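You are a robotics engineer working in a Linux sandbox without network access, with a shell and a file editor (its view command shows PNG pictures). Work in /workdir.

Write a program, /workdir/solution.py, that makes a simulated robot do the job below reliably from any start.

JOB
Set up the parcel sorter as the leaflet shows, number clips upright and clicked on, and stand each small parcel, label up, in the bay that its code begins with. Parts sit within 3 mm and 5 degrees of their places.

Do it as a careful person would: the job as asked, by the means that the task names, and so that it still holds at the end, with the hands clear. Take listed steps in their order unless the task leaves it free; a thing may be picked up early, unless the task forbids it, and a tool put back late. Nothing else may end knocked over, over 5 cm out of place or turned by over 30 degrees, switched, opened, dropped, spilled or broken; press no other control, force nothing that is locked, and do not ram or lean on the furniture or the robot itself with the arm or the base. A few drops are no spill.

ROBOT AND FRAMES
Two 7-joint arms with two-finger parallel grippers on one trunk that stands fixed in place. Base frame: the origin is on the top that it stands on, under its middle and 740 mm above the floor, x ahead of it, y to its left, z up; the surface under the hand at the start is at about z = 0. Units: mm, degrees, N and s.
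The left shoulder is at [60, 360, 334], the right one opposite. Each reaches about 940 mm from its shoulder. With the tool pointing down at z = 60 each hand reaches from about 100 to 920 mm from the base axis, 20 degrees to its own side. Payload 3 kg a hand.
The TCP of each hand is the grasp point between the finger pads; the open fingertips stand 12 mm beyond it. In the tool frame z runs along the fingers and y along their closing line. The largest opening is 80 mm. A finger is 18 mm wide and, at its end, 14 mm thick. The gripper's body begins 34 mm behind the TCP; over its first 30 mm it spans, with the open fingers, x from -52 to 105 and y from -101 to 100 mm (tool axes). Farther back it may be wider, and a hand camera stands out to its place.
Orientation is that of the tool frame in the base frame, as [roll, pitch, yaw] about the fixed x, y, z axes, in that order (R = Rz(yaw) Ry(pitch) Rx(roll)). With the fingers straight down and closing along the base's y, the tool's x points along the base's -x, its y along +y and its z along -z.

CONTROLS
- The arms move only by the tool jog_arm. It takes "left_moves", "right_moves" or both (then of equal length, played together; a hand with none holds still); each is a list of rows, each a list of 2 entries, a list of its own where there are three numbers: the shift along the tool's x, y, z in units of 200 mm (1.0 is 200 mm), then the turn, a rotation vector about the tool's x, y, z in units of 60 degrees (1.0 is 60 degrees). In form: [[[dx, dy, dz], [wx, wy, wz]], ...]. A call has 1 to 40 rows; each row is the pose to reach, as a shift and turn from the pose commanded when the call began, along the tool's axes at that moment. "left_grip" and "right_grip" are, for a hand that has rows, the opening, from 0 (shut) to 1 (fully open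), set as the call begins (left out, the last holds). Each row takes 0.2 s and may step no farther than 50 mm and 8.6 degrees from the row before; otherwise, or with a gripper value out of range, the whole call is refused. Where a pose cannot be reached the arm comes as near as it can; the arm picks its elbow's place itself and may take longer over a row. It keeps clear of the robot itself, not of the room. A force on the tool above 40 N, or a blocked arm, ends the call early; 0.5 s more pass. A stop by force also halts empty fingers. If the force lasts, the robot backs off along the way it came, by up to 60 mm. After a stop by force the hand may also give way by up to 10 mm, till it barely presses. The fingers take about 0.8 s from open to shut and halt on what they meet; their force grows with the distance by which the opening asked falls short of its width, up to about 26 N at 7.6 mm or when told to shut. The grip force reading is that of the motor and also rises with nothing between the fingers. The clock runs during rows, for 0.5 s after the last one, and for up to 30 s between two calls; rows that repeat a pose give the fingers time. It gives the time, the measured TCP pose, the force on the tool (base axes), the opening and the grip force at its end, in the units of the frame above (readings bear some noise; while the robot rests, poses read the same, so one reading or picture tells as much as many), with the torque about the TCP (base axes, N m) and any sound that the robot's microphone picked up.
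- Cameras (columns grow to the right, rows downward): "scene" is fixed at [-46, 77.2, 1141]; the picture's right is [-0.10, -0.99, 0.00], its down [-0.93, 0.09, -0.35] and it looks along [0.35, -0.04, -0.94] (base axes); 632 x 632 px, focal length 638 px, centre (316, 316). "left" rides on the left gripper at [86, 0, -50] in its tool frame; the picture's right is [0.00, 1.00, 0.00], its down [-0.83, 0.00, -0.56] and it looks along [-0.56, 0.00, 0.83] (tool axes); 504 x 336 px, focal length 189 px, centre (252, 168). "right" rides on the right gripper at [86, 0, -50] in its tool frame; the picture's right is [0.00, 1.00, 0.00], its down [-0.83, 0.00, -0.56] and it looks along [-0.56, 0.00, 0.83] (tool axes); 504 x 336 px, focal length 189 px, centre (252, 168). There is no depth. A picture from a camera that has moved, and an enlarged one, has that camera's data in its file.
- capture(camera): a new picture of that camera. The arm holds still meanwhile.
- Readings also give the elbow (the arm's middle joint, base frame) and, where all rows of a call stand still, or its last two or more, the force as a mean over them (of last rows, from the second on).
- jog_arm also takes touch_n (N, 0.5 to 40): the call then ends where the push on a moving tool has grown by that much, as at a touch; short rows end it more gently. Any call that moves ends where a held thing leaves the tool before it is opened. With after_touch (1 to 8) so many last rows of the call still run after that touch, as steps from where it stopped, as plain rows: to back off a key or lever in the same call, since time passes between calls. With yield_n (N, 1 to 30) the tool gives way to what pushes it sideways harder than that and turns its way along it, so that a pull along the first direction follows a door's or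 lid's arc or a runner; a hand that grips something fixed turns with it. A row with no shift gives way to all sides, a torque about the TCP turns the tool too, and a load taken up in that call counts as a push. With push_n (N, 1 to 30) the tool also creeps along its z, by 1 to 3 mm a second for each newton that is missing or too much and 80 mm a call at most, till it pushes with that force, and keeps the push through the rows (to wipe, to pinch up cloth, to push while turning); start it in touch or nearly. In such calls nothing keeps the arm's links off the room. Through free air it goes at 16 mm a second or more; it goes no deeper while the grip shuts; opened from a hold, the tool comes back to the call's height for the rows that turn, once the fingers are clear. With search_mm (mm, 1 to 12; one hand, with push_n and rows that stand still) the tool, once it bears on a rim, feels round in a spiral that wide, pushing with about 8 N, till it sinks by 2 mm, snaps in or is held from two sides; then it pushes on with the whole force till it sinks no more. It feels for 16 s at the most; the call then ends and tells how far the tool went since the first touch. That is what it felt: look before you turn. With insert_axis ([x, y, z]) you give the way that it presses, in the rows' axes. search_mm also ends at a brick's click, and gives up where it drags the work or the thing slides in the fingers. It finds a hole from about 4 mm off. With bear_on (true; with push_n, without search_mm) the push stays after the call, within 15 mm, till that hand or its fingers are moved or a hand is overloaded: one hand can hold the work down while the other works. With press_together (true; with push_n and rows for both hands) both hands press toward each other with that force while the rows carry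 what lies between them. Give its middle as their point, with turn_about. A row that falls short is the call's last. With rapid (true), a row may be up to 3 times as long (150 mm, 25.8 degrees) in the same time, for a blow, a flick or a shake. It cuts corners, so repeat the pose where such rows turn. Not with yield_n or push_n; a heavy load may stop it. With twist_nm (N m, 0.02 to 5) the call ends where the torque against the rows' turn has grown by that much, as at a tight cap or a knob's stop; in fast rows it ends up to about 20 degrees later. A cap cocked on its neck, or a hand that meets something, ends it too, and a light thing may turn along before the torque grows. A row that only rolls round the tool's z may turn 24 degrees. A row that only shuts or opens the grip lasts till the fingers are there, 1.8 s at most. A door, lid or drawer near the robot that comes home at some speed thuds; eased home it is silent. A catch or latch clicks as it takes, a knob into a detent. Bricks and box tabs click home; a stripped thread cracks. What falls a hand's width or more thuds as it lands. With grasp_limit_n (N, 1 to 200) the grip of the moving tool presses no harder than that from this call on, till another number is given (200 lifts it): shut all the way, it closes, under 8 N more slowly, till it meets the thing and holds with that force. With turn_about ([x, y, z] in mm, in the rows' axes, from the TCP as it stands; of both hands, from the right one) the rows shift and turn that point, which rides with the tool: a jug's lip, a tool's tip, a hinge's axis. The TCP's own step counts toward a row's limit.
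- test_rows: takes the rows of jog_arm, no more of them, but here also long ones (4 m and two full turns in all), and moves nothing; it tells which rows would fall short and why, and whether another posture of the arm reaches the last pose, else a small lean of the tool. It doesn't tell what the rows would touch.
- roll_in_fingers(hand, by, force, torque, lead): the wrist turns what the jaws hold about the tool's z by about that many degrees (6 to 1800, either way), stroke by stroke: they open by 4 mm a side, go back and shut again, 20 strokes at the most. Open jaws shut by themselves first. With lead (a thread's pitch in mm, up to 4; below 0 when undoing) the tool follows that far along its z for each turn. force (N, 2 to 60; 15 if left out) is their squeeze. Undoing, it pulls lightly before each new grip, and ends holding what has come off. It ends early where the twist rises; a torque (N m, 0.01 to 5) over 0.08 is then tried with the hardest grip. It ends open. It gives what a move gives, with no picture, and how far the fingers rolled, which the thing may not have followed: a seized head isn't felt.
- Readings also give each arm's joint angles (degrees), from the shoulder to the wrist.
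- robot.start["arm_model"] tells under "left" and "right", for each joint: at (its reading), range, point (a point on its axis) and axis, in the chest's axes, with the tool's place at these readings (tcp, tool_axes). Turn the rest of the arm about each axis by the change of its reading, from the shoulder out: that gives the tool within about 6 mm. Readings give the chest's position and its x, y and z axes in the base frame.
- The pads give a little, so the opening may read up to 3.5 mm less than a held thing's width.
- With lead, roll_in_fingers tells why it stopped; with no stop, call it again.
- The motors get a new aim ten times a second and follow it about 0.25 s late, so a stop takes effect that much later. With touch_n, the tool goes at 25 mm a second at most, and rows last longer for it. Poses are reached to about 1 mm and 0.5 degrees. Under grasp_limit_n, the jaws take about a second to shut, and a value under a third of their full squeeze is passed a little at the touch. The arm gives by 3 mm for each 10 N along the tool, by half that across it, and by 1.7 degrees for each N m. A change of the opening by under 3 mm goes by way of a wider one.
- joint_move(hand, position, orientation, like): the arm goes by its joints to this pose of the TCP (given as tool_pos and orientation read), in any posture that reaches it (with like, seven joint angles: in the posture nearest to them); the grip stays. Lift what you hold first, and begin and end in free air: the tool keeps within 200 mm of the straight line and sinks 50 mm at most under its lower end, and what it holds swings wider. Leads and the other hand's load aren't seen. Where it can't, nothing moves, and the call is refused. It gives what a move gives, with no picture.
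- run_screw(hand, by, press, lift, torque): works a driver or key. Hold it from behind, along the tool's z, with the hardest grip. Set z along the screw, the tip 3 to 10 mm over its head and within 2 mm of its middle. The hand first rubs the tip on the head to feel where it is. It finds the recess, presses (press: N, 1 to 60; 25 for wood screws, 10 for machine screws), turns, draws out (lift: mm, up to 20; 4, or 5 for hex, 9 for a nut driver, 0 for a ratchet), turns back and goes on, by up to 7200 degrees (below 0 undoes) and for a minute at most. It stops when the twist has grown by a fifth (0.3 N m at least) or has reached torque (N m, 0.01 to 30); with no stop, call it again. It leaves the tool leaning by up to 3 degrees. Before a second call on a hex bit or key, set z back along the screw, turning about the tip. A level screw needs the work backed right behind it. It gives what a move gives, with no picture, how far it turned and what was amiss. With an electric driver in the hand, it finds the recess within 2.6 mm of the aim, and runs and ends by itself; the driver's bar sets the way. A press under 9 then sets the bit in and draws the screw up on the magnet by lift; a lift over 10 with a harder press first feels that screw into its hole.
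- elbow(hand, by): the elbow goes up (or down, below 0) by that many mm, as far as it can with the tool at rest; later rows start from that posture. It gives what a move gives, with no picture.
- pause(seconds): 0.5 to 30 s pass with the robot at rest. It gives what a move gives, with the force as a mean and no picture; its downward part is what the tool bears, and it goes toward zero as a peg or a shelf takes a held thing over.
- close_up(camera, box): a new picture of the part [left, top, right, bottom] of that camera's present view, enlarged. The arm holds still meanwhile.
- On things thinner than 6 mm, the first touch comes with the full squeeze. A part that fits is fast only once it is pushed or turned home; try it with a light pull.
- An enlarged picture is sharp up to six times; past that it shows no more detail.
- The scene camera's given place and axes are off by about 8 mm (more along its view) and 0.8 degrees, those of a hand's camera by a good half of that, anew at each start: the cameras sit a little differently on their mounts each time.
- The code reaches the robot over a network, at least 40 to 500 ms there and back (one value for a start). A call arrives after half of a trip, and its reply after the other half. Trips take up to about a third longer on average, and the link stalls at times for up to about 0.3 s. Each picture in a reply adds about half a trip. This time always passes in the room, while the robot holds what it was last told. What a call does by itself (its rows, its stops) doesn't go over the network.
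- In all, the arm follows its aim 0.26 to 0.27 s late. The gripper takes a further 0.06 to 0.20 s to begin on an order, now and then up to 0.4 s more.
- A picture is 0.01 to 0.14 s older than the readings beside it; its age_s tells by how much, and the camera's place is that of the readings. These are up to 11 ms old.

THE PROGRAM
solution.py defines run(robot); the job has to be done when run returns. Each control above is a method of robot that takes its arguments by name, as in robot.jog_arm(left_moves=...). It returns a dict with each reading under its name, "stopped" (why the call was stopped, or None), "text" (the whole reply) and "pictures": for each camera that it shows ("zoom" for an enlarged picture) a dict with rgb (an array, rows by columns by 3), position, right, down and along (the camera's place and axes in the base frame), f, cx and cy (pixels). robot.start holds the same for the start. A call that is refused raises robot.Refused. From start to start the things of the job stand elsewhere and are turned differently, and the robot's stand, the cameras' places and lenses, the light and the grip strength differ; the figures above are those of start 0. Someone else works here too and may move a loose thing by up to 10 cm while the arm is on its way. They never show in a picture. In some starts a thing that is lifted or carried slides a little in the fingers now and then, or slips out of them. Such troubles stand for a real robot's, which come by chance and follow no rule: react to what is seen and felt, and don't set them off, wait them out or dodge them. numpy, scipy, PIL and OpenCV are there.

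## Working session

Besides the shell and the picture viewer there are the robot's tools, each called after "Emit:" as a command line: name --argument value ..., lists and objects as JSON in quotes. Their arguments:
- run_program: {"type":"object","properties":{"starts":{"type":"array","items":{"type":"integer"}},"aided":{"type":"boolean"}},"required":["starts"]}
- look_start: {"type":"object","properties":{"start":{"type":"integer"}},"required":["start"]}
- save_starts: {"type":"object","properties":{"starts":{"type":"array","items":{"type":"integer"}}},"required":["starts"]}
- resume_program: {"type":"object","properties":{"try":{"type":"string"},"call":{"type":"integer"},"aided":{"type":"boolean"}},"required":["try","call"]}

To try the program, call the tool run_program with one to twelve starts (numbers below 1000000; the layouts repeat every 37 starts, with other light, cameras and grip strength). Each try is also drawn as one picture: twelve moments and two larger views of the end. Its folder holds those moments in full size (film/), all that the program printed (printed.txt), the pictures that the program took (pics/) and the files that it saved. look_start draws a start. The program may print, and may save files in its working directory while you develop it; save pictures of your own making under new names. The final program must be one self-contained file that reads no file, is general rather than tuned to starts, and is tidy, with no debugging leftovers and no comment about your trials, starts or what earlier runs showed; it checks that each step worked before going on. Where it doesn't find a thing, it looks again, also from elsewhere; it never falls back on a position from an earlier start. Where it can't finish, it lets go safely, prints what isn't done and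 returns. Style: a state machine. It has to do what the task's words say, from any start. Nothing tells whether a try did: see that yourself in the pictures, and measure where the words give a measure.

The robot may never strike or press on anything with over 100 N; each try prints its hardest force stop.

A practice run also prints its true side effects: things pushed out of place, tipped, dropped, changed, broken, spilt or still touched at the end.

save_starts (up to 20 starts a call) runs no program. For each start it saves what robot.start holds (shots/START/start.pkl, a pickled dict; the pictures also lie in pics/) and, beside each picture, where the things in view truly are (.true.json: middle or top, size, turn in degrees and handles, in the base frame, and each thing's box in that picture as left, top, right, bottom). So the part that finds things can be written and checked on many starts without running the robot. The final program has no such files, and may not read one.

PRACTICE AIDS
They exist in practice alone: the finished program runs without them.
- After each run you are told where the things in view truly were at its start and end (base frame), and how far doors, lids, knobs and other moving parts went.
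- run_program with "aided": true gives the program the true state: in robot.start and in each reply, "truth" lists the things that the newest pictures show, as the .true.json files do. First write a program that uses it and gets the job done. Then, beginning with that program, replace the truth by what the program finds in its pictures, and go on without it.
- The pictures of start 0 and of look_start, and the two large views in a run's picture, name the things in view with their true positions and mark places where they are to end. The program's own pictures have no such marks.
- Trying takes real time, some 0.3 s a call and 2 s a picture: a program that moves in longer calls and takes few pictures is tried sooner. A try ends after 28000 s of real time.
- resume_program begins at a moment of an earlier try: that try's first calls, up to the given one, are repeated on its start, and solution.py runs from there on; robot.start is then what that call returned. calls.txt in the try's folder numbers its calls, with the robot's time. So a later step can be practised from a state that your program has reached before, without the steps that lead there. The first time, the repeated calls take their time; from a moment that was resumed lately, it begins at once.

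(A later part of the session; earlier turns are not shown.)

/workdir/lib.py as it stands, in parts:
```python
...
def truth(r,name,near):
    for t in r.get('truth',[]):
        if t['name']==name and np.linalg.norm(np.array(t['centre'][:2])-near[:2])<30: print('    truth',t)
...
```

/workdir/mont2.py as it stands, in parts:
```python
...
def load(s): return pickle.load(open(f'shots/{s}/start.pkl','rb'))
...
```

View /workdir/v/a.png

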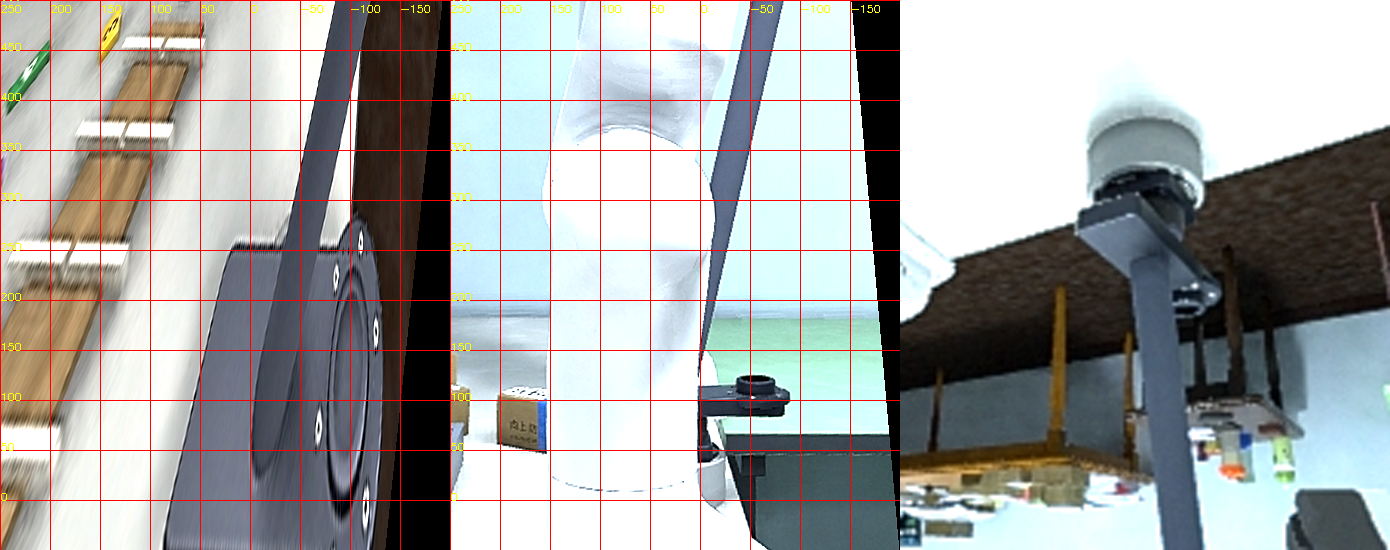

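```bash
mkdir -p /workdir/src; cd /workdir/src; cat > a_geometry.py <<'E'
"""Sets up the parcel sorter: dividers, number clips and parcels, in the leaflet's order.

Lengths are in mm and angles in degrees. A pose is a 4 x 4 matrix, in the base frame unless
its name says otherwise. The state machine is the class Job at the end of the file.
"""
import itertools
from dataclasses import dataclass, field
from functools import lru_cache

import cv2
import numpy as np
from scipy import ndimage, optimize
from scipy.spatial.transform import Rotation

# ---------------------------------------------------------------------------- geometry

X, Y, Z = range(3)
inverse = np.linalg.inv
norm = np.linalg.norm


def turn(axis, degrees):
    """Rotation matrices about a coordinate axis."""
    angle = np.radians(np.asarray(degrees, float))
    i, j = (axis + 1) % 3, (axis + 2) % 3
    matrix = np.zeros(angle.shape + (3, 3))
    matrix[..., axis, axis] = 1
    matrix[..., i, i] = matrix[..., j, j] = np.cos(angle)
    matrix[..., j, i], matrix[..., i, j] = np.sin(angle), -np.sin(angle)
    return matrix


def pose(position=(0, 0, 0), rotation=np.eye(3)):
    matrix = np.zeros(np.shape(rotation)[:-2] + (4, 4))
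    matrix[..., :3, :3], matrix[..., :3, 3], matrix[..., 3, 3] = rotation, position, 1
    return matrix


def flat(x, y, z, yaw=0.0):
    return pose((x, y, z), turn(Z, yaw))


def twist(six):
    """The pose of a shift followed by a rotation vector."""
    return pose(six[:3], Rotation.from_rotvec(six[3:], degrees=True).as_matrix())


def untwist(matrix):
    return np.r_[matrix[:3, 3], Rotation.from_matrix(matrix[:3, :3]).as_rotvec(degrees=True)]


def shifted(matrix, shift):
    return pose(shift) @ matrix


def raised(matrix, by):
    return shifted(matrix, (0, 0, by))


def apply(matrix, points):
    points = np.asarray(points, float)
    moved = np.atleast_2d(points) @ np.swapaxes(matrix[..., :3, :3], -1, -2) + matrix[..., None, :3, 3]
    return moved if points.ndim > 1 else moved[..., 0, :]


def yaw_of(matrix):
    return np.degrees(np.arctan2(matrix[1, 0], matrix[0, 0]))


def difference(a, b):
    """Distance and angle between two poses."""
    six = untwist(inverse(a) @ b)
    return norm(six[:3]), norm(six[3:])


def corners(size):
    return np.array(list(itertools.product((-0.5, 0.5), repeat=3))) * size


def box_surface(low, high, step):
    lines = [np.linspace(a, b, int(np.ceil((b - a) / step)) + 1) for a, b in zip(low, high)]
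    points = np.stack(np.meshgrid(*lines), -1).reshape(-1, 3)
    return points[(np.isclose(points, low) | np.isclose(points, high)).any(1)]


class Setback(Exception):
    """A step did not work; the state machine looks again and tries anew."""


E
cat > b_kit.py <<'E'
# ---------------------------------------------------------------------------- the kit

# The tray's frame lies on the table under its middle, x towards the far wall and y to the left.
FLOOR, WALL_TOP, PEG_TOP = 5.8, 42.0, 52.0
BAYS = {n: np.array([35.5 if n < 4 else -35.5, 104.0 * (1 - (n - 1) % 3)]) for n in range(1, 7)}
PEGS = {n: np.array([77.2 * np.sign(x), y + 28]) for n, (x, y) in BAYS.items()}
SLOTS = (156.0, 52.0, -52.0, -156.0)
PARCEL_SIZES = {1: (89, 53, 62), 2: (83, 49, 72), 3: (91, 48, 55),
                4: (85, 54, 68), 5: (81, 51, 58), 6: (88, 50, 76)}
PARCEL_SPACING = 1.2  # each parcel stands this much outwards, to leave room for a finger
LEAFLET_SIZE, LEAFLET_LEAN = (193, 420, 265), 63.0

# Fixed things, in the tray's frame: x from, x to, y from, y to, height.
TRAY_BLOCKS = [(-84, 84, -196, 196, FLOOR), (68.6, 84, -172, 172, WALL_TOP), (-84, -68.6, -172, 172, WALL_TOP)]
TRAY_BLOCKS += [(x - 3, x + 3, y - 6, y + 6, PEG_TOP) for x, y in PEGS.values()]
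BENCH_BLOCKS = [(-66, 37, 208, 372, 14),  # rack of the short dividers
                (141, 170, -42, 42, 14),  # holder of the long divider
                (-92, 70, 412, 560, 37), (-80, 255, 572, 680, 30), (-110, 440, 680, 1400, 90),
                (190, 440, 730, 1400, 280),  # the neighbouring kit and its leaflet
                (435, 900, -1500, 2000, 2000), (-900, 900, -1500, -985, 2000)]  # walls
MAST_BLOCKS = [(-90, 88, -32, 32, 115), (-52, 52, -52, 52, 90), (-130, 32, -22, 22, 2000)]  # base frame


@dataclass(eq=False)
class Part:
    """A loose part. Its frame is at its middle, x along its length and z through its top."""
    kind: str
    number: int
    size: np.ndarray
    place: np.ndarray  # where it belongs, in the tray's frame
    pose: np.ndarray = None  # where it was last seen or put
    done: bool = False
    setbacks: int = 0
    failed_grasps: list = field(default_factory=list)

    def __str__(self):
        return f"{self.kind} {self.number}" if self.number else self.kind

    @property
    def is_divider(self):
        return self.kind.endswith("divider")

    @property
    def upright(self):
        return self.pose[Z, Z] > 0.9

    def places(self, tray):
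        """The poses in which it counts as fitted; a divider may go in either way round."""
        return [tray @ self.place @ flat(0, 0, 0, yaw) for yaw in ((0, 180) if self.is_divider else (0,))]


def kit_parts():
    """All parts, in the order of the leaflet."""
    def part(kind, number, size, xy, foot, yaw):
        return Part(kind, number, np.array(size, float), flat(*xy, foot + size[Z] / 2, yaw))

    parts = [part("short divider", k + 1, (148, 5, 36), (0, y), FLOOR, 0) for k, y in enumerate(SLOTS)]
    parts.append(part("long divider", 0, (344, 5, 36), (0, 0), FLOOR, 90))
    parts += [part("clip", n, (28, 17, 20), xy, WALL_TOP, -90) for n, xy in PEGS.items()]
    parts += [part("parcel", n, PARCEL_SIZES[n], (x + np.sign(x) * PARCEL_SPACING, y), FLOOR, -90)
              for n, (x, y) in BAYS.items()]
    return parts


class Obstacles:
    """Upright blocks standing on the table; a block with a lean has a sloping front."""

    def __init__(self):
        self.blocks = []

    def add(self, frame, x0, x1, y0, y1, top, lean=None):
        middle = flat(*apply(frame, ((x0 + x1) / 2, (y0 + y1) / 2, 0))[:2], 0, yaw_of(frame))
        self.blocks.append((middle, (x1 - x0) / 2, (y1 - y0) / 2, top, lean))
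        return self

    def add_box(self, frame, size):
        level = frame[:3, np.argmin(np.abs(frame[Z, :3]))]
        upright = flat(0, 0, 0, np.degrees(np.arctan2(level[Y], level[X])))
        points = apply(inverse(upright) @ frame, corners(size))
        low, high = points.min(0), points.max(0)
        return self.add(upright, low[X], high[X], low[Y], high[Y], high[Z])

    def clearance(self, points, radii=0.0, enough=30.0):
        """The least gap between the blocks and each set of spheres, counted up to enough."""
        shape = points.shape[:-1]
        radii = np.broadcast_to(radii, shape).ravel()
        points = points.reshape(-1, 3)
        gaps = np.full(len(points), enough)
        reach = radii.max() + enough
        low, high, bottoms = points.min(0) - reach, points.max(0) + reach, points[:, Z] - radii - enough
        for middle, half_x, half_y, top, lean in self.blocks:
            span = np.abs(middle[:2, :2]) @ (half_x, half_y)
            if top < low[Z] or (middle[:2, 3] + span < low[:2]).any() or (middle[:2, 3] - span > high[:2]).any():
                continue
            near = np.flatnonzero(bottoms < top)
            x, y, z = ((points[near] - middle[:3, 3]) @ middle[:3, :3]).T
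            gap = np.maximum(np.maximum(np.abs(x) - half_x, np.abs(y) - half_y), z - top)
            if lean:
                gap = np.maximum(gap, z * np.cos(np.radians(lean)) - (x + half_x) * np.sin(np.radians(lean)))
            gaps[near] = np.minimum(gaps[near], gap - radii[near])
        return gaps.reshape(shape).min(-1)


class World:
    """What is known about the bench."""

    def __init__(self):
        self.tray = None
        self.leaflet = None  # its frame is on the table at the middle of its front edge, x backwards
        self.parts = kit_parts()
        self.surveyed = False

    def obstacles(self, without=()):
        found = Obstacles()
        for block in MAST_BLOCKS:
            found.add(pose(), *block)
        if self.tray is None:
            return found.add(pose(), -200, 2000, -2000, 2000, 100).add(pose(), 440, 2000, -2000, 2000, 290)
        for block in TRAY_BLOCKS + BENCH_BLOCKS:
            found.add(self.tray, *block)
        depth, width, height = LEAFLET_SIZE
        if self.leaflet is None:
            found.add(self.tray, 165, 440, -330, 330, height + 10, LEAFLET_LEAN)
        else:
            found.add(self.leaflet, 0, depth, -width / 2, width / 2, height, LEAFLET_LEAN)
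        if not self.surveyed:
            found.add(self.tray, -500, 440, -1000, 700, 85)
        for part in self.parts:
            if part.pose is not None and part not in without:
                found.add_box(part.pose, part.size)
        return found


E
cat > c_arm.py <<'E'
# ---------------------------------------------------------------------------- the arms

DOWN = np.diag([-1.0, 1.0, -1.0])
FULLY_OPEN = 80.0
PARK_HEADINGS = (60, 100, 15)  # outwards from straight ahead

# The gripper without its fingers, in the tool's frame: as points, and coarsely as spheres.
PALM = np.vstack([box_surface((-23, -102, -52), (23, 102, -34), 8), box_surface((-30, -102, -100), (30, 102, -52), 20),
                  box_surface((-52, -17, -76), (-26, 17, -34), 10), box_surface((72, -15, -76), (105, 15, -40), 8),
                  box_surface((25, -8, -90), (72, 8, -60), 16)])
HAND_SPHERES = np.array([(0, 0, -130, 46), (0, 65, -118, 28), (0, -72, -62, 34), (0, -25, -62, 36), (0, 25, -62, 36),
                         (0, 72, -62, 34), (88, 0, -58, 25), (-38, 0, -55, 22), (0, -35, -8, 22), (0, 35, -8, 22)], float)


def finger_points(opening):
    x, across, z, side = np.meshgrid((-9, -3, 3, 9), (0, 0.5, 1), (12, 7, 2, -2, -6, -10, -14, -18, -26, -34), (-1, 1))
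    thickness = np.interp(z, (-18, -2), (25, 14))
    return np.stack([x, side * (opening / 2 + across * thickness), z], -1).reshape(-1, 3)


def sphere_gap(a, b):
    """The least gap between two sets of spheres (x, y, z, radius)."""
    a, b = a[..., :, None, :], b[..., None, :, :]
    return (norm(a[..., :3] - b[..., :3], axis=-1) - a[..., 3] - b[..., 3]).min((-1, -2))


class Arm:
    """Kinematics and shape of one arm."""
    UPPER, OFFSET, FORE, SIDE, TOOL = 316.0, 82.5, 384.0, 88.0, 207.0
    TRUNK, DISTAL = slice(0, 11), slice(17, None)  # of its spheres

    def __init__(self, model, chest):
        self.shoulder = np.add(model["point"][0], chest)
        self.signs = np.array([np.sign(model["axis"][0][Z]), 1] * 4)[:7]
        self.limits = np.array(model["range"], float)

    def frames(self, joints):
        q = np.moveaxis(np.asarray(joints, float) * self.signs, -1, 0)
        shoulder = pose(self.shoulder, turn(Z, q[0]))
        upper = shoulder @ pose(rotation=turn(Y, q[1]) @ turn(Z, q[2]))
        elbow = upper @ pose((self.OFFSET, 0, self.UPPER), turn(Y, q[3]))
        fore = elbow @ pose((-self.OFFSET, 0, self.FORE), turn(Z, q[4]))
        wrist = fore @ pose(rotation=turn(Y, q[5]))
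        return shoulder, upper, elbow, fore, wrist, wrist @ pose((-self.SIDE, 0, self.TOOL), turn(Z, q[6]))

    def tool(self, joints):
        return self.frames(joints)[-1]

    def spheres(self, joints):
        shoulder, upper, elbow, fore, wrist, tool = self.frames(joints)
        foot = pose(self.shoulder * (1, 1, 0)) + 0 * tool
        links = [(foot, [(-75, 0, 45, 78), (0, 0, 30, 72), (0, 0, 85, 68), (0, 0, 140, 61), (0, 0, 195, 61), (0, 0, 255, 61)]),
                 (shoulder, [(0, -75, 0, 56), (0, 0, 0, 58), (0, 75, 0, 56)]),
                 (upper, [(0, 0, 115, 57), (0, 0, 200, 58)]),
                 (elbow, [(0, -58, 0, 55), (0, 58, 0, 55), (-75, 0, 85, 60)]),
                 (fore, [(0, 0, -215, 56), (0, -50, -120, 48), (0, 50, -120, 48), (0, -72, 0, 50), (0, 72, 0, 50)]),
                 (wrist, [(0, 0, 0, 52), (-88, 0, -30, 48), (-88, 0, 25, 46)]),
                 (tool, HAND_SPHERES)]
        centres = np.concatenate([apply(frame, np.array(balls)[:, :3]) for frame, balls in links], -2)
        radii = np.concatenate([np.array(balls)[:, 3:] for _, balls in links])
        return np.concatenate([centres, np.broadcast_to(radii, centres.shape[:-1] + (1,))], -1)

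    def solutions(self, tool, last):
        """The two elbow-up postures for each angle of the last joint; NaN where there is none."""
        wrist = tool[:3, :3] @ turn(Z, -last * self.signs[6])
        x, y, z = ((tool[:3, 3] - self.shoulder) @ wrist - (-self.SIDE, 0, self.TOOL)).T
        upper, fore = np.hypot(self.UPPER, self.OFFSET), np.hypot(self.FORE, self.OFFSET)
        with np.errstate(invalid="ignore"):
            bend = np.arccos((x * x + y * y + z * z - upper ** 2 - fore ** 2) / (2 * upper * fore))
            bend += np.arctan2(self.OFFSET, self.UPPER) + np.arctan2(self.OFFSET, self.FORE)
            spread = np.arccos((self.OFFSET * np.sin(bend) + self.UPPER * np.cos(bend) + self.FORE) / np.hypot(x, z))
        q6 = np.arctan2(-x, z) + np.array([[-1], [1]]) * spread
        q5 = np.arctan2(y, -x * np.cos(q6) - z * np.sin(q6))
        q4, q5, q6 = np.degrees([bend + 0 * q6, q5, q6])
        m = wrist @ turn(Y, -q6) @ turn(Z, -q5) @ turn(Y, -q4)
        side = np.where(m[..., 2, 0] < 0, 1, -1)
        q1, q2, q3 = np.degrees([np.arctan2(side * m[..., 1, 2], side * m[..., 0, 2]),
                                 side * np.arccos(np.clip(m[..., 2, 2], -1, 1)),
                                 np.arctan2(side * m[..., 2, 1], -side * m[..., 2, 0])])
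        return (np.stack([q1, q2, q3, q4, q5, q6, last * self.signs[6] + 0 * q6], -1) * self.signs).reshape(-1, 7)

    def margin(self, joints):
        return np.nan_to_num(np.minimum(joints - self.limits[:, 0], self.limits[:, 1] - joints).min(-1), nan=-99)

    def postures(self, tool):
        """Usable postures for a tool pose, and how strained each of them is."""
        joints = self.solutions(tool, np.arange(*self.limits[6], 2.0))
        joints = joints[(self.margin(joints) > 3) & (np.abs(joints[:, 4]) < 125)]
        _, _, elbow, fore, _, _ = self.frames(joints)
        out, reach = elbow[:, :3, 3] - self.shoulder, fore[:, :3, 3] - self.shoulder
        swing = np.abs(out[:, X] * reach[:, Y] - out[:, Y] * reach[:, X]) / norm(reach[:, :2], axis=1)
        strain = swing / 80 + np.abs(joints[:, 4]) / 60 + np.maximum(0, 15 - self.margin(joints)) / 4
        usable = out[:, Z] > 60
        return joints[usable], strain[usable]

    def park(self, heading):
        side = np.sign(self.shoulder[Y])
        return np.array([side * heading, -45, 0, 135, 0, 90, 0]) * self.signs


E
cd /workdir; cat > build.py <<'E'
import glob,sys
src=''.join(open(f).read() for f in sorted(glob.glob('/workdir/src/[a-y]_*.py')))
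extra=''.join(open(f).read() for f in sys.argv[1:])
open('/workdir/core.py','w').write(src)
open('/workdir/solution.py','w').write((src+extra).rstrip()+'\n')
E
python3 build.py; cat > t.py <<'E'
from core import *
import pickle,time
np.set_printoptions(precision=1,suppress=True,linewidth=160)
st=pickle.load(open('shots/0/start.pkl','rb'))
A=Arm(st['arm_model']['right'],st['chest position'])
for q in ([18,-10,-98,161,150,-20,-141],[-15,-7,-65,167,156,-17,-147],[40.4,-35.7,-120.7,173.6,68.4,-32.6,-60.2],[-83,-35,0,157,0,58,7],A.park(60)):
    s=A.spheres(q); print(A.tool(q)[:3,3],sphere_gap(s[A.TRUNK],s[A.DISTAL]),len(s))
t=time.time()
for r in(200,230,260,300,330,500,800):
  for z in(16,120):
    q,c=A.postures(pose((60+r,-360,z),DOWN))
    if len(q): i=np.argmin(c); s=A.spheres(q[i]); print(r,z,len(q),q[i],c[i].round(1),sphere_gap(s[A.TRUNK],s[A.DISTAL]).round())
print(time.time()-t,len(PALM))
E
python3 t.py
```

```text
[  59.1 -571.2  100.1] 37.654153220763106 32
[  57.4 -534.5  100.4] -2.022840859283775 32
[  58.6 -572.1   19.2] 6.937327643086434 32
[ 101.8 -701.1  299.7] 174.66625451086168 32
[ 213.3 -625.8  491.4] 224.01700634834737 32
200 16 24 [  39.    18.1  -15.7  165.9  124.9    5.9 -101. ] 4.2 20.0
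230 16 50 [  14.3   19.1    3.6  160.1  124.7   -1.4 -107. ] 2.4 50.0
260 16 90 [  3.7  20.1  13.8 159.  107.6  -4.9 -91. ] 2.1 79.0
300 16 97 [ 17.4  18.7  -1.  161.2  73.4   0.3 -57. ] 1.8 86.0
300 120 20 [-50.7 -23.9  65.3 170.7  49.5  29.  -33. ] 5.2 37.0
330 16 82 [ 20.8  19.6  -7.2 159.1  59.1   2.8 -45. ] 1.2 108.0
330 120 52 [ -2.8  -9.    3.3 168.8   1.5  20.2  -1. ] 2.5 132.0
500 16 50 [  1.   29.3  -0.8 134.6   1.4  16.1  -1. ] 0.0 300.0
500 120 48 [  3.1  13.4  -2.9 137.5   1.4  29.1  -1. ] 0.1 294.0
0.02980780601501465 910
```

```bash
cd /workdir/src; cat > e_planner.py <<'E'
# ---------------------------------------------------------------------------- planning

CARRY_HEIGHT = {"short divider": 72, "long divider": 72, "clip": 80, "parcel": 98}  # of a part's foot
DIVIDER_LEAN = 7.0  # how far the long divider can lean in its holder


@dataclass(eq=False)
class Grasp:
    tool: np.ndarray  # in the part's frame
    width: float
    cost: float
    tip: np.ndarray = field(default_factory=pose)  # how the part leans as the fingers shut, in its frame


@dataclass(eq=False)
class Stance:
    """How an arm stands to take or leave a part: it comes straight down from hover to tool."""
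    hand: object
    tool: np.ndarray
    hover: np.ndarray
    joints: np.ndarray
    park: float  # where the other arm waits
    opening: float
    cost: float


@dataclass(eq=False)
class Transfer:
    part: Part
    grasp: Grasp
    pick: Stance
    goal: np.ndarray
    put: Stance
    final: bool


def grasps(part, at):
    """Ways to hold a part that rests at this pose, the most natural first."""
    up_axis = np.argmax(np.abs(at[Z, :3]))
    up, height = np.eye(3)[up_axis] * np.sign(at[Z, up_axis]), part.size[up_axis]
    if part.is_divider:
        depths = {6: 0, 0: 0.5, -3: 1} if height > 10 else {-8.5: 0}
        offsets = {0: 0, 25: 1, 50: 2.5} if part.kind == "short divider" else {0: 0, 30: 1, 60: 3}
    elif part.kind == "clip":
        depths, offsets = {4: 0, 1.5: 0.3, -2: 1}, {0: 0, 5: 1}
    else:
        depths, offsets = {10: 0, 4: 0.3, 0: 0.6, -2.5: 1.2}, {0: 0, 6: 0.2, 18: 1.5, 30: 3}
    pitches = {0: 0, 15: 1, -15: 1.2, 25: 2, -25: 2.4, 35: 3, -35: 4, 45: 4.5, 55: 6}
    found = []
    for axis, side in itertools.product(range(3), (1, -1)):
        if axis == up_axis or part.size[axis] > FULLY_OPEN - 3:
            continue
        across = np.eye(3)[axis] * side
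        level = np.column_stack([np.cross(up, across), across, -up])
        for depth, offset, pitch in itertools.product(depths, {*offsets, *(-o for o in offsets)}, pitches):
            if abs(offset) + 9 <= np.abs(level[:, X]) @ part.size / 2:
                tool = pose(up * (height / 2 - depth) + level[:, X] * offset, level @ turn(Y, pitch))
                found.append(Grasp(tool, part.size[axis], depths[depth] + offsets[abs(offset)] + pitches[pitch]))
    if part.kind == "long divider" and up_axis == Z:
        foot = pose(-up * height / 2)
        found += [Grasp(g.tool, g.width, g.cost + 0.5, foot @ pose(rotation=turn(X, lean)) @ inverse(foot))
                  for g in found for lean in (DIVIDER_LEAN, -DIVIDER_LEAN)]
    return sorted(found, key=lambda grasp: grasp.cost)


class Planner:
    """Finds grasps, postures and routes that keep clear of the bench and of the robot itself."""

    def __init__(self, world, hands):
        self.world, self.hands = world, hands

    def other(self, hand):
        return next(h for h in self.hands if h is not hand)

    def room(self, part, at, tool, width, obstacles, placing):
        """The opening and a cost for tightness, or None where the gripper does not fit."""
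        palm, fingers = apply(tool, PALM), apply(tool, finger_points(width))
        if palm[:, Z].min() < 5 or fingers[:, Z].min() < 1.4:
            return None
        palm_gap = obstacles.clearance(palm, enough=14)
        if palm_gap < 2.5 or Obstacles().add_box(at, part.size).clearance(palm) < 3:
            return None
        options = []
        for play in (4, 2.5, 1.5) if placing else (9, 6, 4, 2.5):
            opening = min(width + 2 * play, FULLY_OPEN)
            gap = obstacles.clearance(apply(tool, finger_points(opening)), enough=6)
            if gap > (-1.5 if placing else 1.5):
                options.append(((6 - gap) * 0.5 + max(0, 6 - play) * (0.15 if placing else 0.4), opening))
        if not options:
            return None
        cost, opening = min(options)
        return opening, cost + (14 - palm_gap) * 0.25

    def parking(self, hand, spheres):
        """The heading at which the other arm is out of the way of these spheres."""
        idle = self.other(hand)
        for heading in sorted(PARK_HEADINGS, key=lambda heading: heading != idle.parked):
            if sphere_gap(idle.arm.spheres(idle.arm.park(heading)), spheres).min() > 22:
                return heading
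        return None

    def posture(self, hand, tools, obstacles):
        """Joints for the first tool pose from which the others can be reached, parking and strain."""
        arm = hand.arm
        options = []
        for tool in tools:
            options.append(arm.postures(tool))
            if not len(options[-1][0]):
                return None
        joints, strain = options[0]
        chains = [joints]
        for others, other_strain in options[1:]:
            steps = np.abs(chains[-1][:, None] - others)
            effort = other_strain + np.maximum(0, steps[..., 4] + steps[..., 6] - 20) / 25
            chains.append(others[effort.argmin(1)])
            strain = strain + effort.min(1)
        chains, strain = np.stack(chains, 1), strain / len(tools)
        for index in np.argsort(strain)[:24:4]:
            spheres = arm.spheres(chains[index])
            if sphere_gap(spheres[:, arm.TRUNK], spheres[:, arm.DISTAL]).min() < 14:
                continue
            links = spheres[:, arm.TRUNK.stop:2 - len(HAND_SPHERES)]
            park = self.parking(hand, spheres)
            if park is not None and obstacles.clearance(links[..., :3], links[..., 3]).min() > 8:
                return chains[index, 0], park, strain[index]
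        return None

    def stance(self, hand, part, at, tool, room, obstacles):
        opening, cost = room
        usual = CARRY_HEIGHT[part.kind] - apply(at, corners(part.size))[:, Z].min()
        for lift, extra in ((usual, 0), (48, 1.5))[:1 + (usual > 55)]:
            found = self.posture(hand, [raised(tool, lift), raised(tool, lift / 2), tool], obstacles)
            if found:
                joints, park, strain = found
                return Stance(hand, tool, raised(tool, lift), joints, park, opening, cost + strain + extra)
        return None

    def picks(self, part, at, obstacles, hands=None):
        """Each grasp that fits, with a function that gives a hand's stance for it."""
        for grasp in grasps(part, at):
            tool = at @ grasp.tip @ grasp.tool
            able = [hand for hand in hands or self.hands if hand.within_reach(tool)
                    and not any(hand is h and max(difference(tool, t)) < 12 for h, t in part.failed_grasps)]
            room = able and self.room(part, at, tool, grasp.width, obstacles, placing=False)
            for hand in able if room else ():
                yield grasp, hand, tool, room

    def put(self, hand, part, goal, grasp, obstacles):
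        tool = goal @ grasp.tool
        room = hand.within_reach(tool) and self.room(part, goal, tool, grasp.width, obstacles, placing=True)
        return self.stance(hand, part, goal, tool, room, obstacles) if room else None

    def direct(self, part, at, goals, obstacles, hands=None, patience=2.0):
        """The best way to take a part from at to one of the goals with a single grasp."""
        best, least = None, np.inf
        for grasp, hand, tool, room in self.picks(part, at, obstacles, hands):
            if grasp.cost + patience > least:
                break
            if grasp.cost + room[1] > least:
                continue
            pick = self.stance(hand, part, at, tool, room, obstacles)
            for goal in goals if pick else ():
                put = self.put(hand, part, goal, grasp, obstacles)
                cost = put and grasp.cost + pick.cost + put.cost + 0.4 * (hand.parked is not None)
                if put and cost < least:
                    best, least = Transfer(part, grasp, pick, goal, put, final=True), cost
        return best

    def path_gap(self, hand, start, end, load, obstacles):
        """The gaps that the moving arm keeps along a straight way between two postures."""
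        arm, idle = hand.arm, self.other(hand)
        count = int(max(np.abs(end - start).max() / 5, norm(arm.tool(end) - arm.tool(start)) / 18)) + 3
        joints = np.linspace(start, end, count)
        spheres = arm.spheres(joints)
        points = apply(arm.tool(joints), np.vstack([PALM[::3], finger_points(hand.width)[::2], load]))
        links = spheres[:, arm.TRUNK.stop:2 - len(HAND_SPHERES)]
        return np.min([obstacles.clearance(points), points[..., Z].min(-1),
                       obstacles.clearance(links[..., :3], links[..., 3]),
                       sphere_gap(spheres[:, arm.TRUNK], spheres[:, arm.DISTAL]),
                       sphere_gap(spheres, idle.arm.spheres(idle.joints)) - 8,
                       Obstacles.columns(self.hands).clearance(points[:, len(points[0]) - len(load) - 1:])], 0)

    def route(self, hand, end, obstacles, load=np.zeros((0, 3))):
        """Postures to pass on the way to end, as low as the things below allow."""
        arm, start = hand.arm, hand.joints

        def lifted(joints, height):
            tool = arm.tool(joints)
            if height <= tool[Z, 3] + 5:
                return joints
            options, strain = arm.postures(raised(tool, height - tool[Z, 3]))
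            return options[np.argmin(norm(options - joints, axis=1) / 30 + strain)] if len(options) else joints

        def drawn_in(joints):
            neutral = arm.park(0) + (0, 25, 0, -5, 0, -20, 0)
            neutral[[0, 6]] = joints[0] + joints[2], np.clip(joints[6] + joints[4], *arm.limits[6] + (5, -5))
            return neutral

        @lru_cache(None)
        def clear(a, b):
            gaps = self.path_gap(hand, np.array(a), np.array(b), load, obstacles)
            slack = np.minimum(np.arange(len(gaps)), np.arange(len(gaps))[::-1]) * 3.0
            return (gaps > np.minimum(14, min(gaps[0], gaps[-1]) - 1.5 + np.maximum(0, slack - 6))).all()

        low, high = sorted(arm.tool(joints)[Z, 3] for joints in (start, end))
        ways = [[]] + [[lifted(start, z), lifted(end, z)] for z in (high, low + 45, low + 90, low + 150, 330, 420)]
        ways += [[*first, drawn_in(start), drawn_in(end), *last] for z in (0, low + 70, low + 150, 330)
                 for first, last in [([lifted(start, z)], [lifted(end, z)])]]
        for way in ways:
            stops = [stop for stop, _ in itertools.groupby(map(tuple, [start, *way, end]))]
            if all(clear(a, b) for a, b in zip(stops, stops[1:])):
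                return [np.array(stop) for stop in stops[1:]]
        return None

    def viewpoints(self, hand, target, distance, headings=range(0, 360, 30), slopes=(85, 70, 55, 40)):
        """Postures from which the hand's camera looks at a point: heading, slope, joints, parking, strain."""
        obstacles = self.world.obstacles()
        for slope, heading in itertools.product(slopes, headings):
            camera = turn(Z, heading) @ DOWN @ turn(Y, slope - 90) @ turn(Z, 90) @ turn(X, -8)
            sight = turn(Z, heading) @ turn(Y, slope) @ (distance, 0, 0)
            tool = pose(target - sight, camera) @ inverse(hand.lens)
            if hand.within_reach(tool) and obstacles.clearance(apply(tool, np.vstack([PALM, finger_points(80)]))) > 20:
                found = self.posture(hand, [tool], obstacles)
                if found:
                    yield (heading, slope, *found)


E
python3 - <<'E'
import re
p='/workdir/src/b_kit.py'; s=open(p).read()
s=s.replace('''    def add_box(self, frame, size):''','''    @classmethod
    def columns(cls, hands):
        """The arms' own bases, which a carried part must pass."""
        found = cls()
        for hand, yaw in itertools.product(hands, (0, 45)):
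            found.add(flat(*hand.arm.shoulder[:2], 0, yaw), -62, 62, -62, 62, 400)
        return found

    def add_box(self, frame, size):''')
open(p,'w').write(s)
E
cat > d_hand.py <<'E'
# ---------------------------------------------------------------------------- hands and cameras

class Picture:
    """A picture with the place of the camera that took it."""

    def __init__(self, data, mount):
        axes = Rotation.from_matrix(np.transpose([data["right"], data["down"], data["along"]])).as_matrix()
        self.rgb = np.asarray(data["rgb"], np.float32)
        self.stated = pose(data["position"], axes)
        self.camera = self.stated @ mount
        self.focal, self.centre = data["f"], np.array([data["cx"], data["cy"]]) - 0.5
        self.size = np.array(self.rgb.shape[1::-1])

    def project(self, points):
        local = (np.asarray(points) - self.camera[:3, 3]) @ self.camera[:3, :3]
        return local[..., :2] / np.maximum(local[..., 2:], 1e-3) * self.focal + self.centre

    def ray(self, pixels):
        plane = (np.asarray(pixels) - self.centre) / self.focal
        return np.concatenate([plane, np.ones_like(plane[..., :1])], -1) @ self.camera[:3, :3].T

    def at_height(self, pixels, height):
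        ray = self.ray(pixels)
        return self.camera[:3, 3] + ray * (height - self.camera[Z, 3]) / np.minimum(ray[..., 2:], -1e-3)

    def shows(self, points, border=1):
        pixels = self.project(points)
        return ((pixels >= border) & (pixels <= self.size - 1 - border)).all(-1)


class Hand:
    """One arm's controls and latest readings."""

    def __init__(self, robot, name, readings):
        self.robot, self.name, self.readings = robot, name, readings
        self.arm = Arm(robot.start["arm_model"][name], robot.start["chest position"])
        self.aim = self.tool  # the commanded pose, from which jog rows count
        self.mount = pose()  # how the camera sits, against its stated place
        view = Picture(robot.start["pictures"][name], self.mount)
        self.stated_lens, self.view = inverse(self.tool) @ view.stated, view
        self.parked = None

    @property
    def tool(self):
        angles = self.readings[f"{self.name}_orientation"]
        return pose(self.readings[f"{self.name}_tool_pos"], Rotation.from_euler("xyz", angles, degrees=True).as_matrix())

    @property
    def joints(self):
        return np.array(self.readings[f"{self.name}_joint angles"], float)

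    @property
    def width(self):
        return self.readings[f"{self.name}_width"]

    @property
    def force(self):
        return np.array(self.readings[f"{self.name}_ft_force"], float)

    @property
    def lens(self):
        """The camera's pose in the tool's frame."""
        return self.stated_lens @ self.mount

    def within_reach(self, tool):
        return norm(apply(tool, (0, 0, -Arm.TOOL)) - self.arm.shoulder) < 805

    def rows(self, goal, step, hold=0):
        six = untwist(inverse(self.aim) @ goal)
        count = int(np.ceil(max(norm(six[:3]) / step, norm(six[3:]) / 8, 1)))
        shares = [k / count for k in range(1, count + 1)] + [1] * hold
        return {f"{self.name}_moves": [[list(six[:3] * s / 200), list(six[3:] * s / 60)] for s in shares]}

    def can_jog(self, goal):
        return "short" not in self.robot.test_rows(**self.rows(goal, 30))["text"]

    def jog(self, goal, step=30, hold=0, opening=None, **options):
        """Moves straight to a pose, and returns the reply."""
        if opening is not None:
            options[f"{self.name}_grip"] = float(np.clip(opening / FULLY_OPEN, 0, 1))
        reply = self.robot.jog_arm(**self.rows(goal, step, hold), **options)
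        self.readings.update(reply)
        self.parked = None
        if "push_n" in options:
            self.aim = self.tool
        elif reply["stopped"]:
            way, got = untwist(inverse(self.aim) @ goal), untwist(inverse(self.aim) @ self.tool)
            self.aim = self.aim @ twist(way * np.clip(got[:3] @ way[:3] / max(way[:3] @ way[:3], 1e-6), 0, 1))
        else:
            self.aim = goal
        return reply

    def grip(self, opening, **options):
        return self.jog(self.aim, opening=opening, **options)

    def swing(self, joints):
        """Goes by the joints to a posture."""
        goal = self.arm.tool(joints)
        angles = Rotation.from_matrix(goal[:3, :3]).as_euler("xyz", degrees=True)
        try:
            reply = self.robot.joint_move(hand=self.name, position=goal[:3, 3].tolist(),
                                          orientation=angles.tolist(), like=joints.tolist())
        except self.robot.Refused as refusal:
            raise Setback(f"the {self.name} arm cannot go that way ({refusal})") from None
        self.readings.update(reply)
        self.aim, self.parked = self.tool if reply["stopped"] else goal, None
        if reply["stopped"]:
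            raise Setback(f"the {self.name} arm was stopped ({reply['stopped']})")

    def photograph(self, points=None):
        """A picture by the hand's camera, enlarged round the points if there are any."""
        if points is None:
            return Picture(self.robot.capture(camera=self.name)["pictures"][self.name], self.mount)
        view = self.view
        view.camera = self.tool @ self.lens
        pixels = np.clip(view.project(points), 0, view.size)
        box = view.size * np.clip((np.ptp(pixels, axis=0) / view.size).max(), 1 / 6, 1)
        low = np.clip((pixels.min(0) + pixels.max(0) - box) / 2, 0, view.size - box)
        reply = self.robot.close_up(camera=self.name, box=[int(round(v)) for v in (*low, *(low + box))])
        return Picture(reply["pictures"]["zoom"], self.mount)


E
cd /workdir; cat > dev_survey.py <<'E'

import pickle,time
def run(robot):
    readings=dict(robot.start); hands=[Hand(robot,n,readings) for n in('left','right')]; W=World(); P=Planner(W,hands); L,R=hands
    log=[]; truth={}
    class Spy:
        Refused=robot.Refused
        def __getattr__(s,n):
            def f(**k):
                r=getattr(robot,n)(**k)
                if n in('capture','close_up'):
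                    h=[x for x in hands if x.name==k['camera']][0]
                    d=dict(list(r['pictures'].values())[0]); d.update(hand=h.name,tag=s.tag,tool=h.tool,truth=r['truth'],width=h.width); log.append(d)
                    for t in r['truth']: truth[(t['name'],tuple(t['centre']))]=t
                return r
            return f
    spy=Spy()
    for h in hands: h.robot=spy
    def go(h,q):
        way=P.route(h,q,W.obstacles())
        if way is None: print('NO ROUTE',h.name,h.joints,q.round()); raise Setback('no route')
        for w in way: h.swing(w)
        print(h.name,len(way),readings['t'])
    def park(h,heading):
        if h.parked!=heading: go(h,h.arm.park(heading)); h.parked=heading
    def visit(h,v):
        park(P.other(h),v[3]); go(h,v[2])
    for h in hands: h.jog(raised(h.aim,max(1,380-h.aim[2,3])),step=45)
    park(L,60)
    v=min(P.viewpoints(R,np.array([300,-145,0]),560),key=lambda v:v[4]+(85-v[1])/10+abs((v[0]+180)%360-180)/60); visit(R,v); spy.tag='find'; R.photograph()
    D=[t for t in truth.values() if t['name']=='long divider'][0]['centre']; W.tray=flat(D[0]-155.4,D[1],0)
    for h in(R,L):
        for d in(250,330,420,520):
            V=list(P.viewpoints(h,W.tray[:3,3],d))
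            if len({v[0] for v in V})>=4: break
        sel=[]
        for k in range(3):
            sel.append(min(V,key=lambda v:v[4]+(85-v[1])/15-min([abs((v[0]-u[0]+180)%360-180) for u in sel]+[100])/12))
        sel.sort(key=lambda v:v[2][6]); print('cal',h.name,d,[v[:2] for v in sel])
        for v in sel:
            try: visit(h,v)
            except Setback as e: print(e); continue
            spy.tag='cal'; h.photograph(apply(W.tray,corners((150,280,12))))
    seen=set()
    for zone in((120,330),(0,0),(30,-370)):
        T=apply(W.tray,(*zone,0))
        h,v=min(((h,v) for h in hands for v in P.viewpoints(h,T,470)),key=lambda a:a[1][4]+(85-a[1][1])/8+abs((a[1][0]+180)%360-180)/60+(a[0].parked is not None)*.5)
        print('zone',zone,h.name,v[:2])
        try: visit(h,v)
        except Setback as e: print(e); continue
        spy.tag='zone'; pic=h.photograph(); spy.tag='zoom'
        for t in log[-1]['truth']:
            c=np.array(t['centre']); key=tuple(c)
            if t['name'] in('small parcel','number clip') and key not in seen and abs(c[1]-T[1])<(200 if zone[1]==0 else 400)and(zone[1]<=0 or c[1]>T[1]-170):
                seen.add(key); h.photograph(c+corners(np.array(t['size']).max()*np.array([1.2,1.2,.8])))
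    pickle.dump(dict(log=log,truth=list(truth.values()),tray=W.tray),open('log.pkl','wb'))
E
python3 build.py dev_survey.py
```

```text
(no output)
```

Emit:
run_program --starts '[74,95]' --aided true

```text
start 74: the program ran to its end; ended at 62 s after 36 calls; force stops 0; side effects: none; picture: runs/011_start74/film.png
truly, at the start (base frame, mm): short divider middle [296.0, 402.0, 22.0], turned 0.0 degrees; short divider middle [296.0, 364.0, 22.0], turned 0.0 degrees; short divider middle [296.0, 326.0, 22.0], turned 0.0 degrees; short divider middle [296.0, 288.0, 22.0], turned 0.0 degrees; long divider middle [466.0, 55.0, 22.0], turned -90.0 degrees; small parcel middle [451.0, -278.0, 31.0], turned -73.0 degrees; small parcel middle [568.0, -368.0, 36.0], turned 31.0 degrees; small parcel middle [278.0, -234.0, 28.0], turned 27.0 degrees; small parcel middle [314.0, -402.0, 34.0], turned 133.0 degrees; small parcel middle [145.0, -34.0, 29.0], turned -136.0 degrees; small parcel middle [192.0, -350.0, 38.0], turned 88.0 degrees; number clip middle [411.0, 386.0, 10.0], turned -155.0 degrees; number clip middle [427.0, 192.0, 10.0], turned 115.0 degrees; number clip middle [420.0, 270.0, 10.0], turned 99.0 degrees; number clip middle [538.0, 347.0, 10.0], turned 138.0 degrees; number clip middle [179.0, 218.0, 10.0], turned 99.0 degrees
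truly, at the end (base frame, mm): short divider middle [296.0, 402.0, 22.0], turned 0.0 degrees; short divider middle [296.0, 364.0, 22.0], turned 0.0 degrees; short divider middle [296.0, 326.0, 22.0], turned 0.0 degrees; short divider middle [296.0, 288.0, 22.0], turned 0.0 degrees; long divider middle [466.0, 55.0, 22.0], turned -90.0 degrees; small parcel middle [451.0, -278.0, 31.0], turned -73.0 degrees; small parcel middle [568.0, -368.0, 36.0], turned 31.0 degrees; small parcel middle [278.0, -234.0, 28.0], turned 27.0 degrees; small parcel middle [314.0, -402.0, 34.0], turned 133.0 degrees; small parcel middle [145.0, -34.0, 29.0], turned -136.0 degrees; small parcel middle [192.0, -350.0, 38.0], turned 88.0 degrees; number clip middle [411.0, 386.0, 10.0], turned -155.0 degrees; number clip middle [427.0, 192.0, 10.0], turned 115.0 degrees; number clip middle [420.0, 270.0, 10.0], turned 99.0 degrees; number clip middle [538.0, 347.0, 10.0], turned 138.0 degrees; number clip middle [179.0, 218.0, 10.0], turned 99.0 degrees
left 1 5.1
right 1 7.7
cal right 250 [(240, 85), (60, 85), (330, 85)]
right 1 14.6
right 1 20.5
right 1 23.4
cal left 250 [(180, 70), (300, 85), (60, 85)]
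right 1 28.3
left 1 32.5
left 1 36.8
left 1 40.1
zone (120, 330) left (0, 85)
left 1 44.1
zone (0, 0) left (0, 85)
left 1 49.8
zone (30, -370) right (0, 85)
left 1 55.8
right 1 58.8

start 95: the program ran to its end; ended at 66 s after 39 calls; force stops 0; side effects: none; picture: runs/011_start95/film.png
truly, at the start (base frame, mm): short divider middle [296.0, -98.0, 22.0], turned 0.0 degrees; short divider middle [296.0, -136.0, 22.0], turned 0.0 degrees; short divider middle [296.0, -174.0, 22.0], turned 0.0 degrees; short divider middle [296.0, -212.0, 22.0], turned 0.0 degrees; long divider middle [466.0, -445.0, 22.0], turned -90.0 degrees; small parcel middle [348.0, -865.0, 31.0], turned -44.0 degrees; small parcel middle [558.0, -818.0, 36.0], turned -9.0 degrees; small parcel middle [254.0, -694.0, 28.0], turned -8.0 degrees; small parcel middle [528.0, -691.0, 34.0], turned -171.0 degrees; small parcel middle [60.0, -619.0, 29.0], turned 166.0 degrees; small parcel middle [186.0, -965.0, 38.0], turned -21.0 degrees; number clip middle [431.0, -239.0, 10.0], turned 125.0 degrees; number clip middle [440.0, -83.0, 10.0], turned 74.0 degrees; number clip middle [435.0, -184.0, 10.0], turned -117.0 degrees; number clip middle [178.0, -184.0, 10.0], turned 117.0 degrees; number clip middle [509.0, -206.0, 10.0], turned 76.0 degrees
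truly, at the end (base frame, mm): short divider middle [296.0, -98.0, 22.0], turned 0.0 degrees; short divider middle [296.0, -136.0, 22.0], turned 0.0 degrees; short divider middle [296.0, -174.0, 22.0], turned 0.0 degrees; short divider middle [296.0, -212.0, 22.0], turned 0.0 degrees; long divider middle [466.0, -445.0, 22.0], turned -90.0 degrees; small parcel middle [348.0, -865.0, 31.0], turned -44.0 degrees; small parcel middle [558.0, -818.0, 36.0], turned -9.0 degrees; small parcel middle [254.0, -694.0, 28.0], turned -8.0 degrees; small parcel middle [528.0, -691.0, 34.0], turned -171.0 degrees; small parcel middle [60.0, -619.0, 29.0], turned 166.0 degrees; small parcel middle [186.0, -965.0, 38.0], turned -21.0 degrees; number clip middle [431.0, -239.0, 10.0], turned 125.0 degrees; number clip middle [440.0, -83.0, 10.0], turned 74.0 degrees; number clip middle [435.0, -184.0, 10.0], turned -117.0 degrees; number clip middle [178.0, -184.0, 10.0], turned 117.0 degrees; number clip middle [509.0, -206.0, 10.0], turned 76.0 degrees
left 1 6.3
right 1 11.6
cal right 250 [(150, 40), (60, 85), (330, 85)]
right 1 18.3
right 1 22.9
right 1 25.6
cal left 250 [(90, 85), (240, 55), (270, 55)]
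right 1 29.4
the left arm cannot go that way (it found no way there; nothing moved)
right 1 32.1
the left arm cannot go that way (it found no way there; nothing moved)
right 1 41.3
left 2 45.8
zone (120, 330) left (0, 85)
left 1 49.6
zone (0, 0) right (0, 85)
left 1 56.9
right 1 58.3
zone (30, -370) right (0, 85)
right 1 62.7
```

```bash
cd /workdir; sed -n 1,30p runs/011_start95/calls.txt | cut -c1-330; cat > t.py <<'E'
from core import *
import pickle,time
np.set_printoptions(precision=1,suppress=True,linewidth=160)
class Rb: start=pickle.load(open('shots/21/start.pkl','rb'))
rd=dict(Rb.start); hands=[Hand(Rb,n,rd) for n in('left','right')]; W=World(); P=Planner(W,hands); L,R=hands
W.tray=flat(310.6,-445,0)
for v in P.viewpoints(L,W.tray[:3,3],250):
    s=L.arm.spheres(v[2]); print(v,L.arm.tool(v[2])[:3,3],sphere_gap(s,R.arm.spheres(R.arm.park(v[3]))))
E
python3 t.py
```

```text
1 1.4 s jog_arm
2 2.6 s jog_arm
3 6.3 s joint_move
4 11.6 s joint_move
5 11.9 s capture
6 18.3 s joint_move
7 18.5 s close_up
8 22.9 s joint_move
9 23.2 s close_up
10 25.6 s joint_move
11 25.9 s close_up
12 29.4 s joint_move
13 32.1 s joint_move
14 34.0 s joint_move
15 38.7 s joint_move
16 41.3 s joint_move
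17 44.5 s joint_move
18 45.8 s joint_move
19 46.1 s close_up
20 49.6 s joint_move
21 49.9 s capture
22 50.3 s close_up
23 50.8 s close_up
24 51.2 s close_up
25 51.7 s close_up
26 52.1 s close_up
27 56.9 s joint_move
28 58.3 s joint_move
29 58.6 s capture
30 59.0 s close_up
(60, 85, array([ 76.5,  55.5, -14.5,  61.7,  35.2,  54.6, 111. ]), 60, np.float64(2.6113641534543697)) [ 330.4 -409.8  170.8] 33.410788397166215
(90, 85, array([  54.3,   50.2,   22.7,   77. ,  -15.2,   36.1, -193. ]), 100, np.float64(0.8133499816951864)) [ 310.2 -404.6  170.8] 32.43167330672489
(240, 55, array([ 66.5,  59.5,   4.3,  51.4,   3.6,  63.7, -53. ]), 60, np.float64(0.1209516013418882)) [ 336.2 -401.5  168.1] 26.409138882132282
(270, 55, array([ 71.4,  51.8,  -0.5,  65.7,   3.9,  54.1, -21. ]), 15, np.float64(0.07476818521254687)) [ 311.  -394.5  168.1] 31.47137834279988
(300, 55, array([ 43.7,  65.4,  54.4,  63.6, -55.8,  65.9,  35. ]), 15, np.float64(1.9699416652436286)) [ 285.7 -401.1  168.1] 22.92100181164875
(240, 40, array([ 63.6,  48.4,   1.8,  76.8,  26.6,  43.9, -73. ]), 60, np.float64(0.4868524620972874)) [ 357.1 -365.3  149.4] 65.41294092609934
(270, 40, array([ 69.5,  40.3,   1.1,  94.6,  18. ,  23.6, -35. ]), 100, np.float64(0.33147939523977876)) [ 311.  -352.7  149.4] 40.836731878603985
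```

View /workdir/runs/011_start95/film.png

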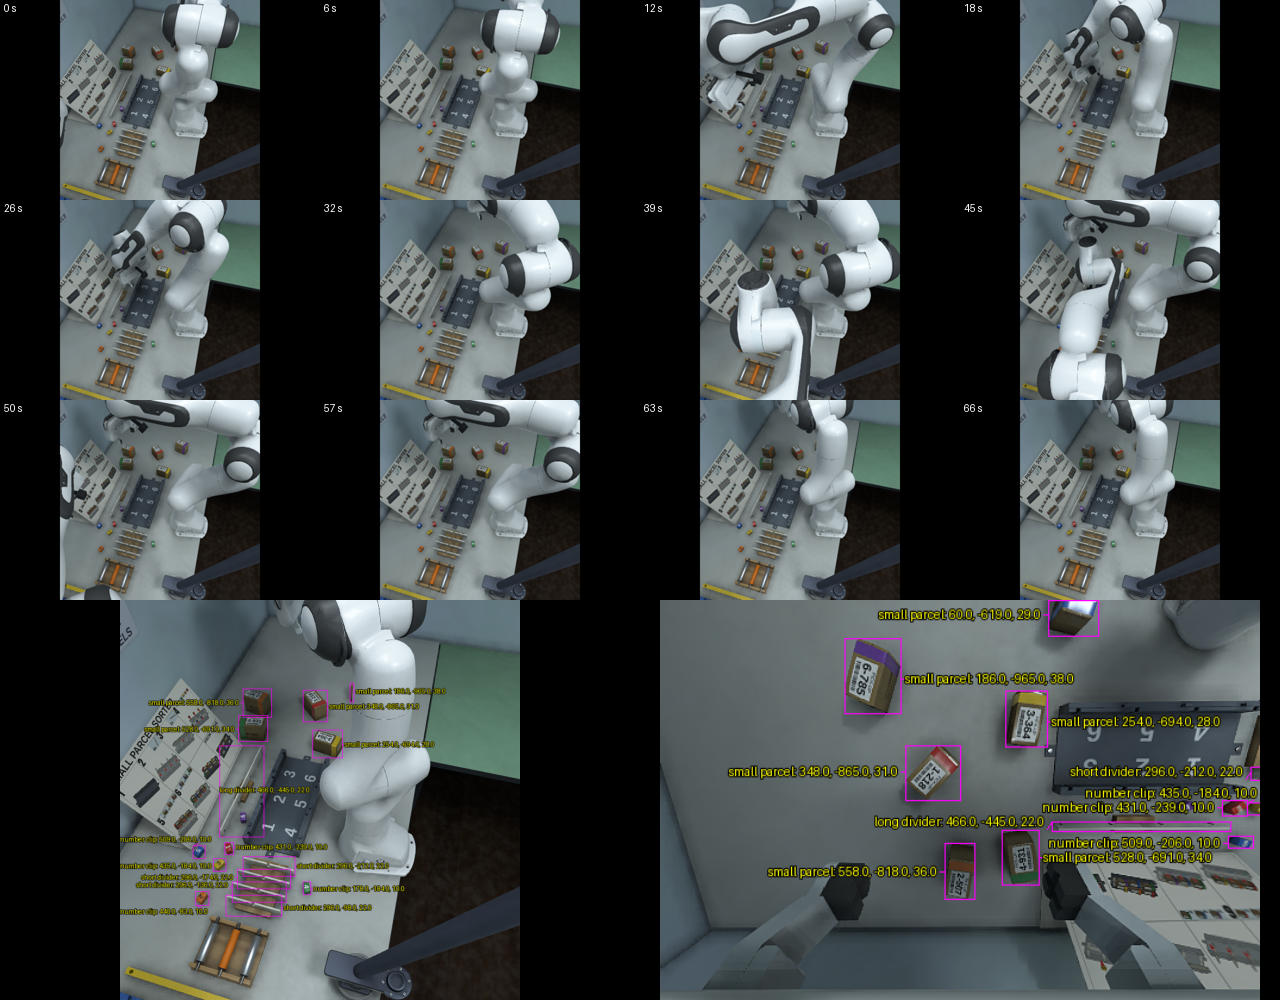

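```bash
cd /workdir; cat > show.py <<'E'
import pickle,sys,cv2,numpy as np
def sheet(ims,nc,out='/workdir/v/a.png',sc=1):
    ims=[cv2.resize(np.clip(i,0,255).astype(np.uint8),None,fx=sc,fy=sc,interpolation=cv2.INTER_AREA if sc<1 else cv2.INTER_CUBIC) for i in ims]
    ims=[i if i.ndim==3 else np.dstack([i]*3) for i in ims]
    H=max(i.shape[0] for i in ims)+2;W=max(i.shape[1] for i in ims)+2
    m=np.zeros(((len(ims)+nc-1)//nc*H,nc*W,3),np.uint8)
    for k,i in enumerate(ims): m[k//nc*H:k//nc*H+i.shape[0],k%nc*W:k%nc*W+i.shape[1]]=i
    cv2.imwrite(out,m[...,::-1])
if __name__=='__main__':
    L=pickle.load(open(sys.argv[1],'rb'))['log']; tags=sys.argv[2].split(',')
    sheet([p['rgb'] for p in L if p['tag'] in tags],int(sys.argv[3]),sc=float(sys.argv[4]))
E
python3 show.py runs/011_start74/log.pkl zone,zoom,find 4 0.9
```

```text
(no output)
```

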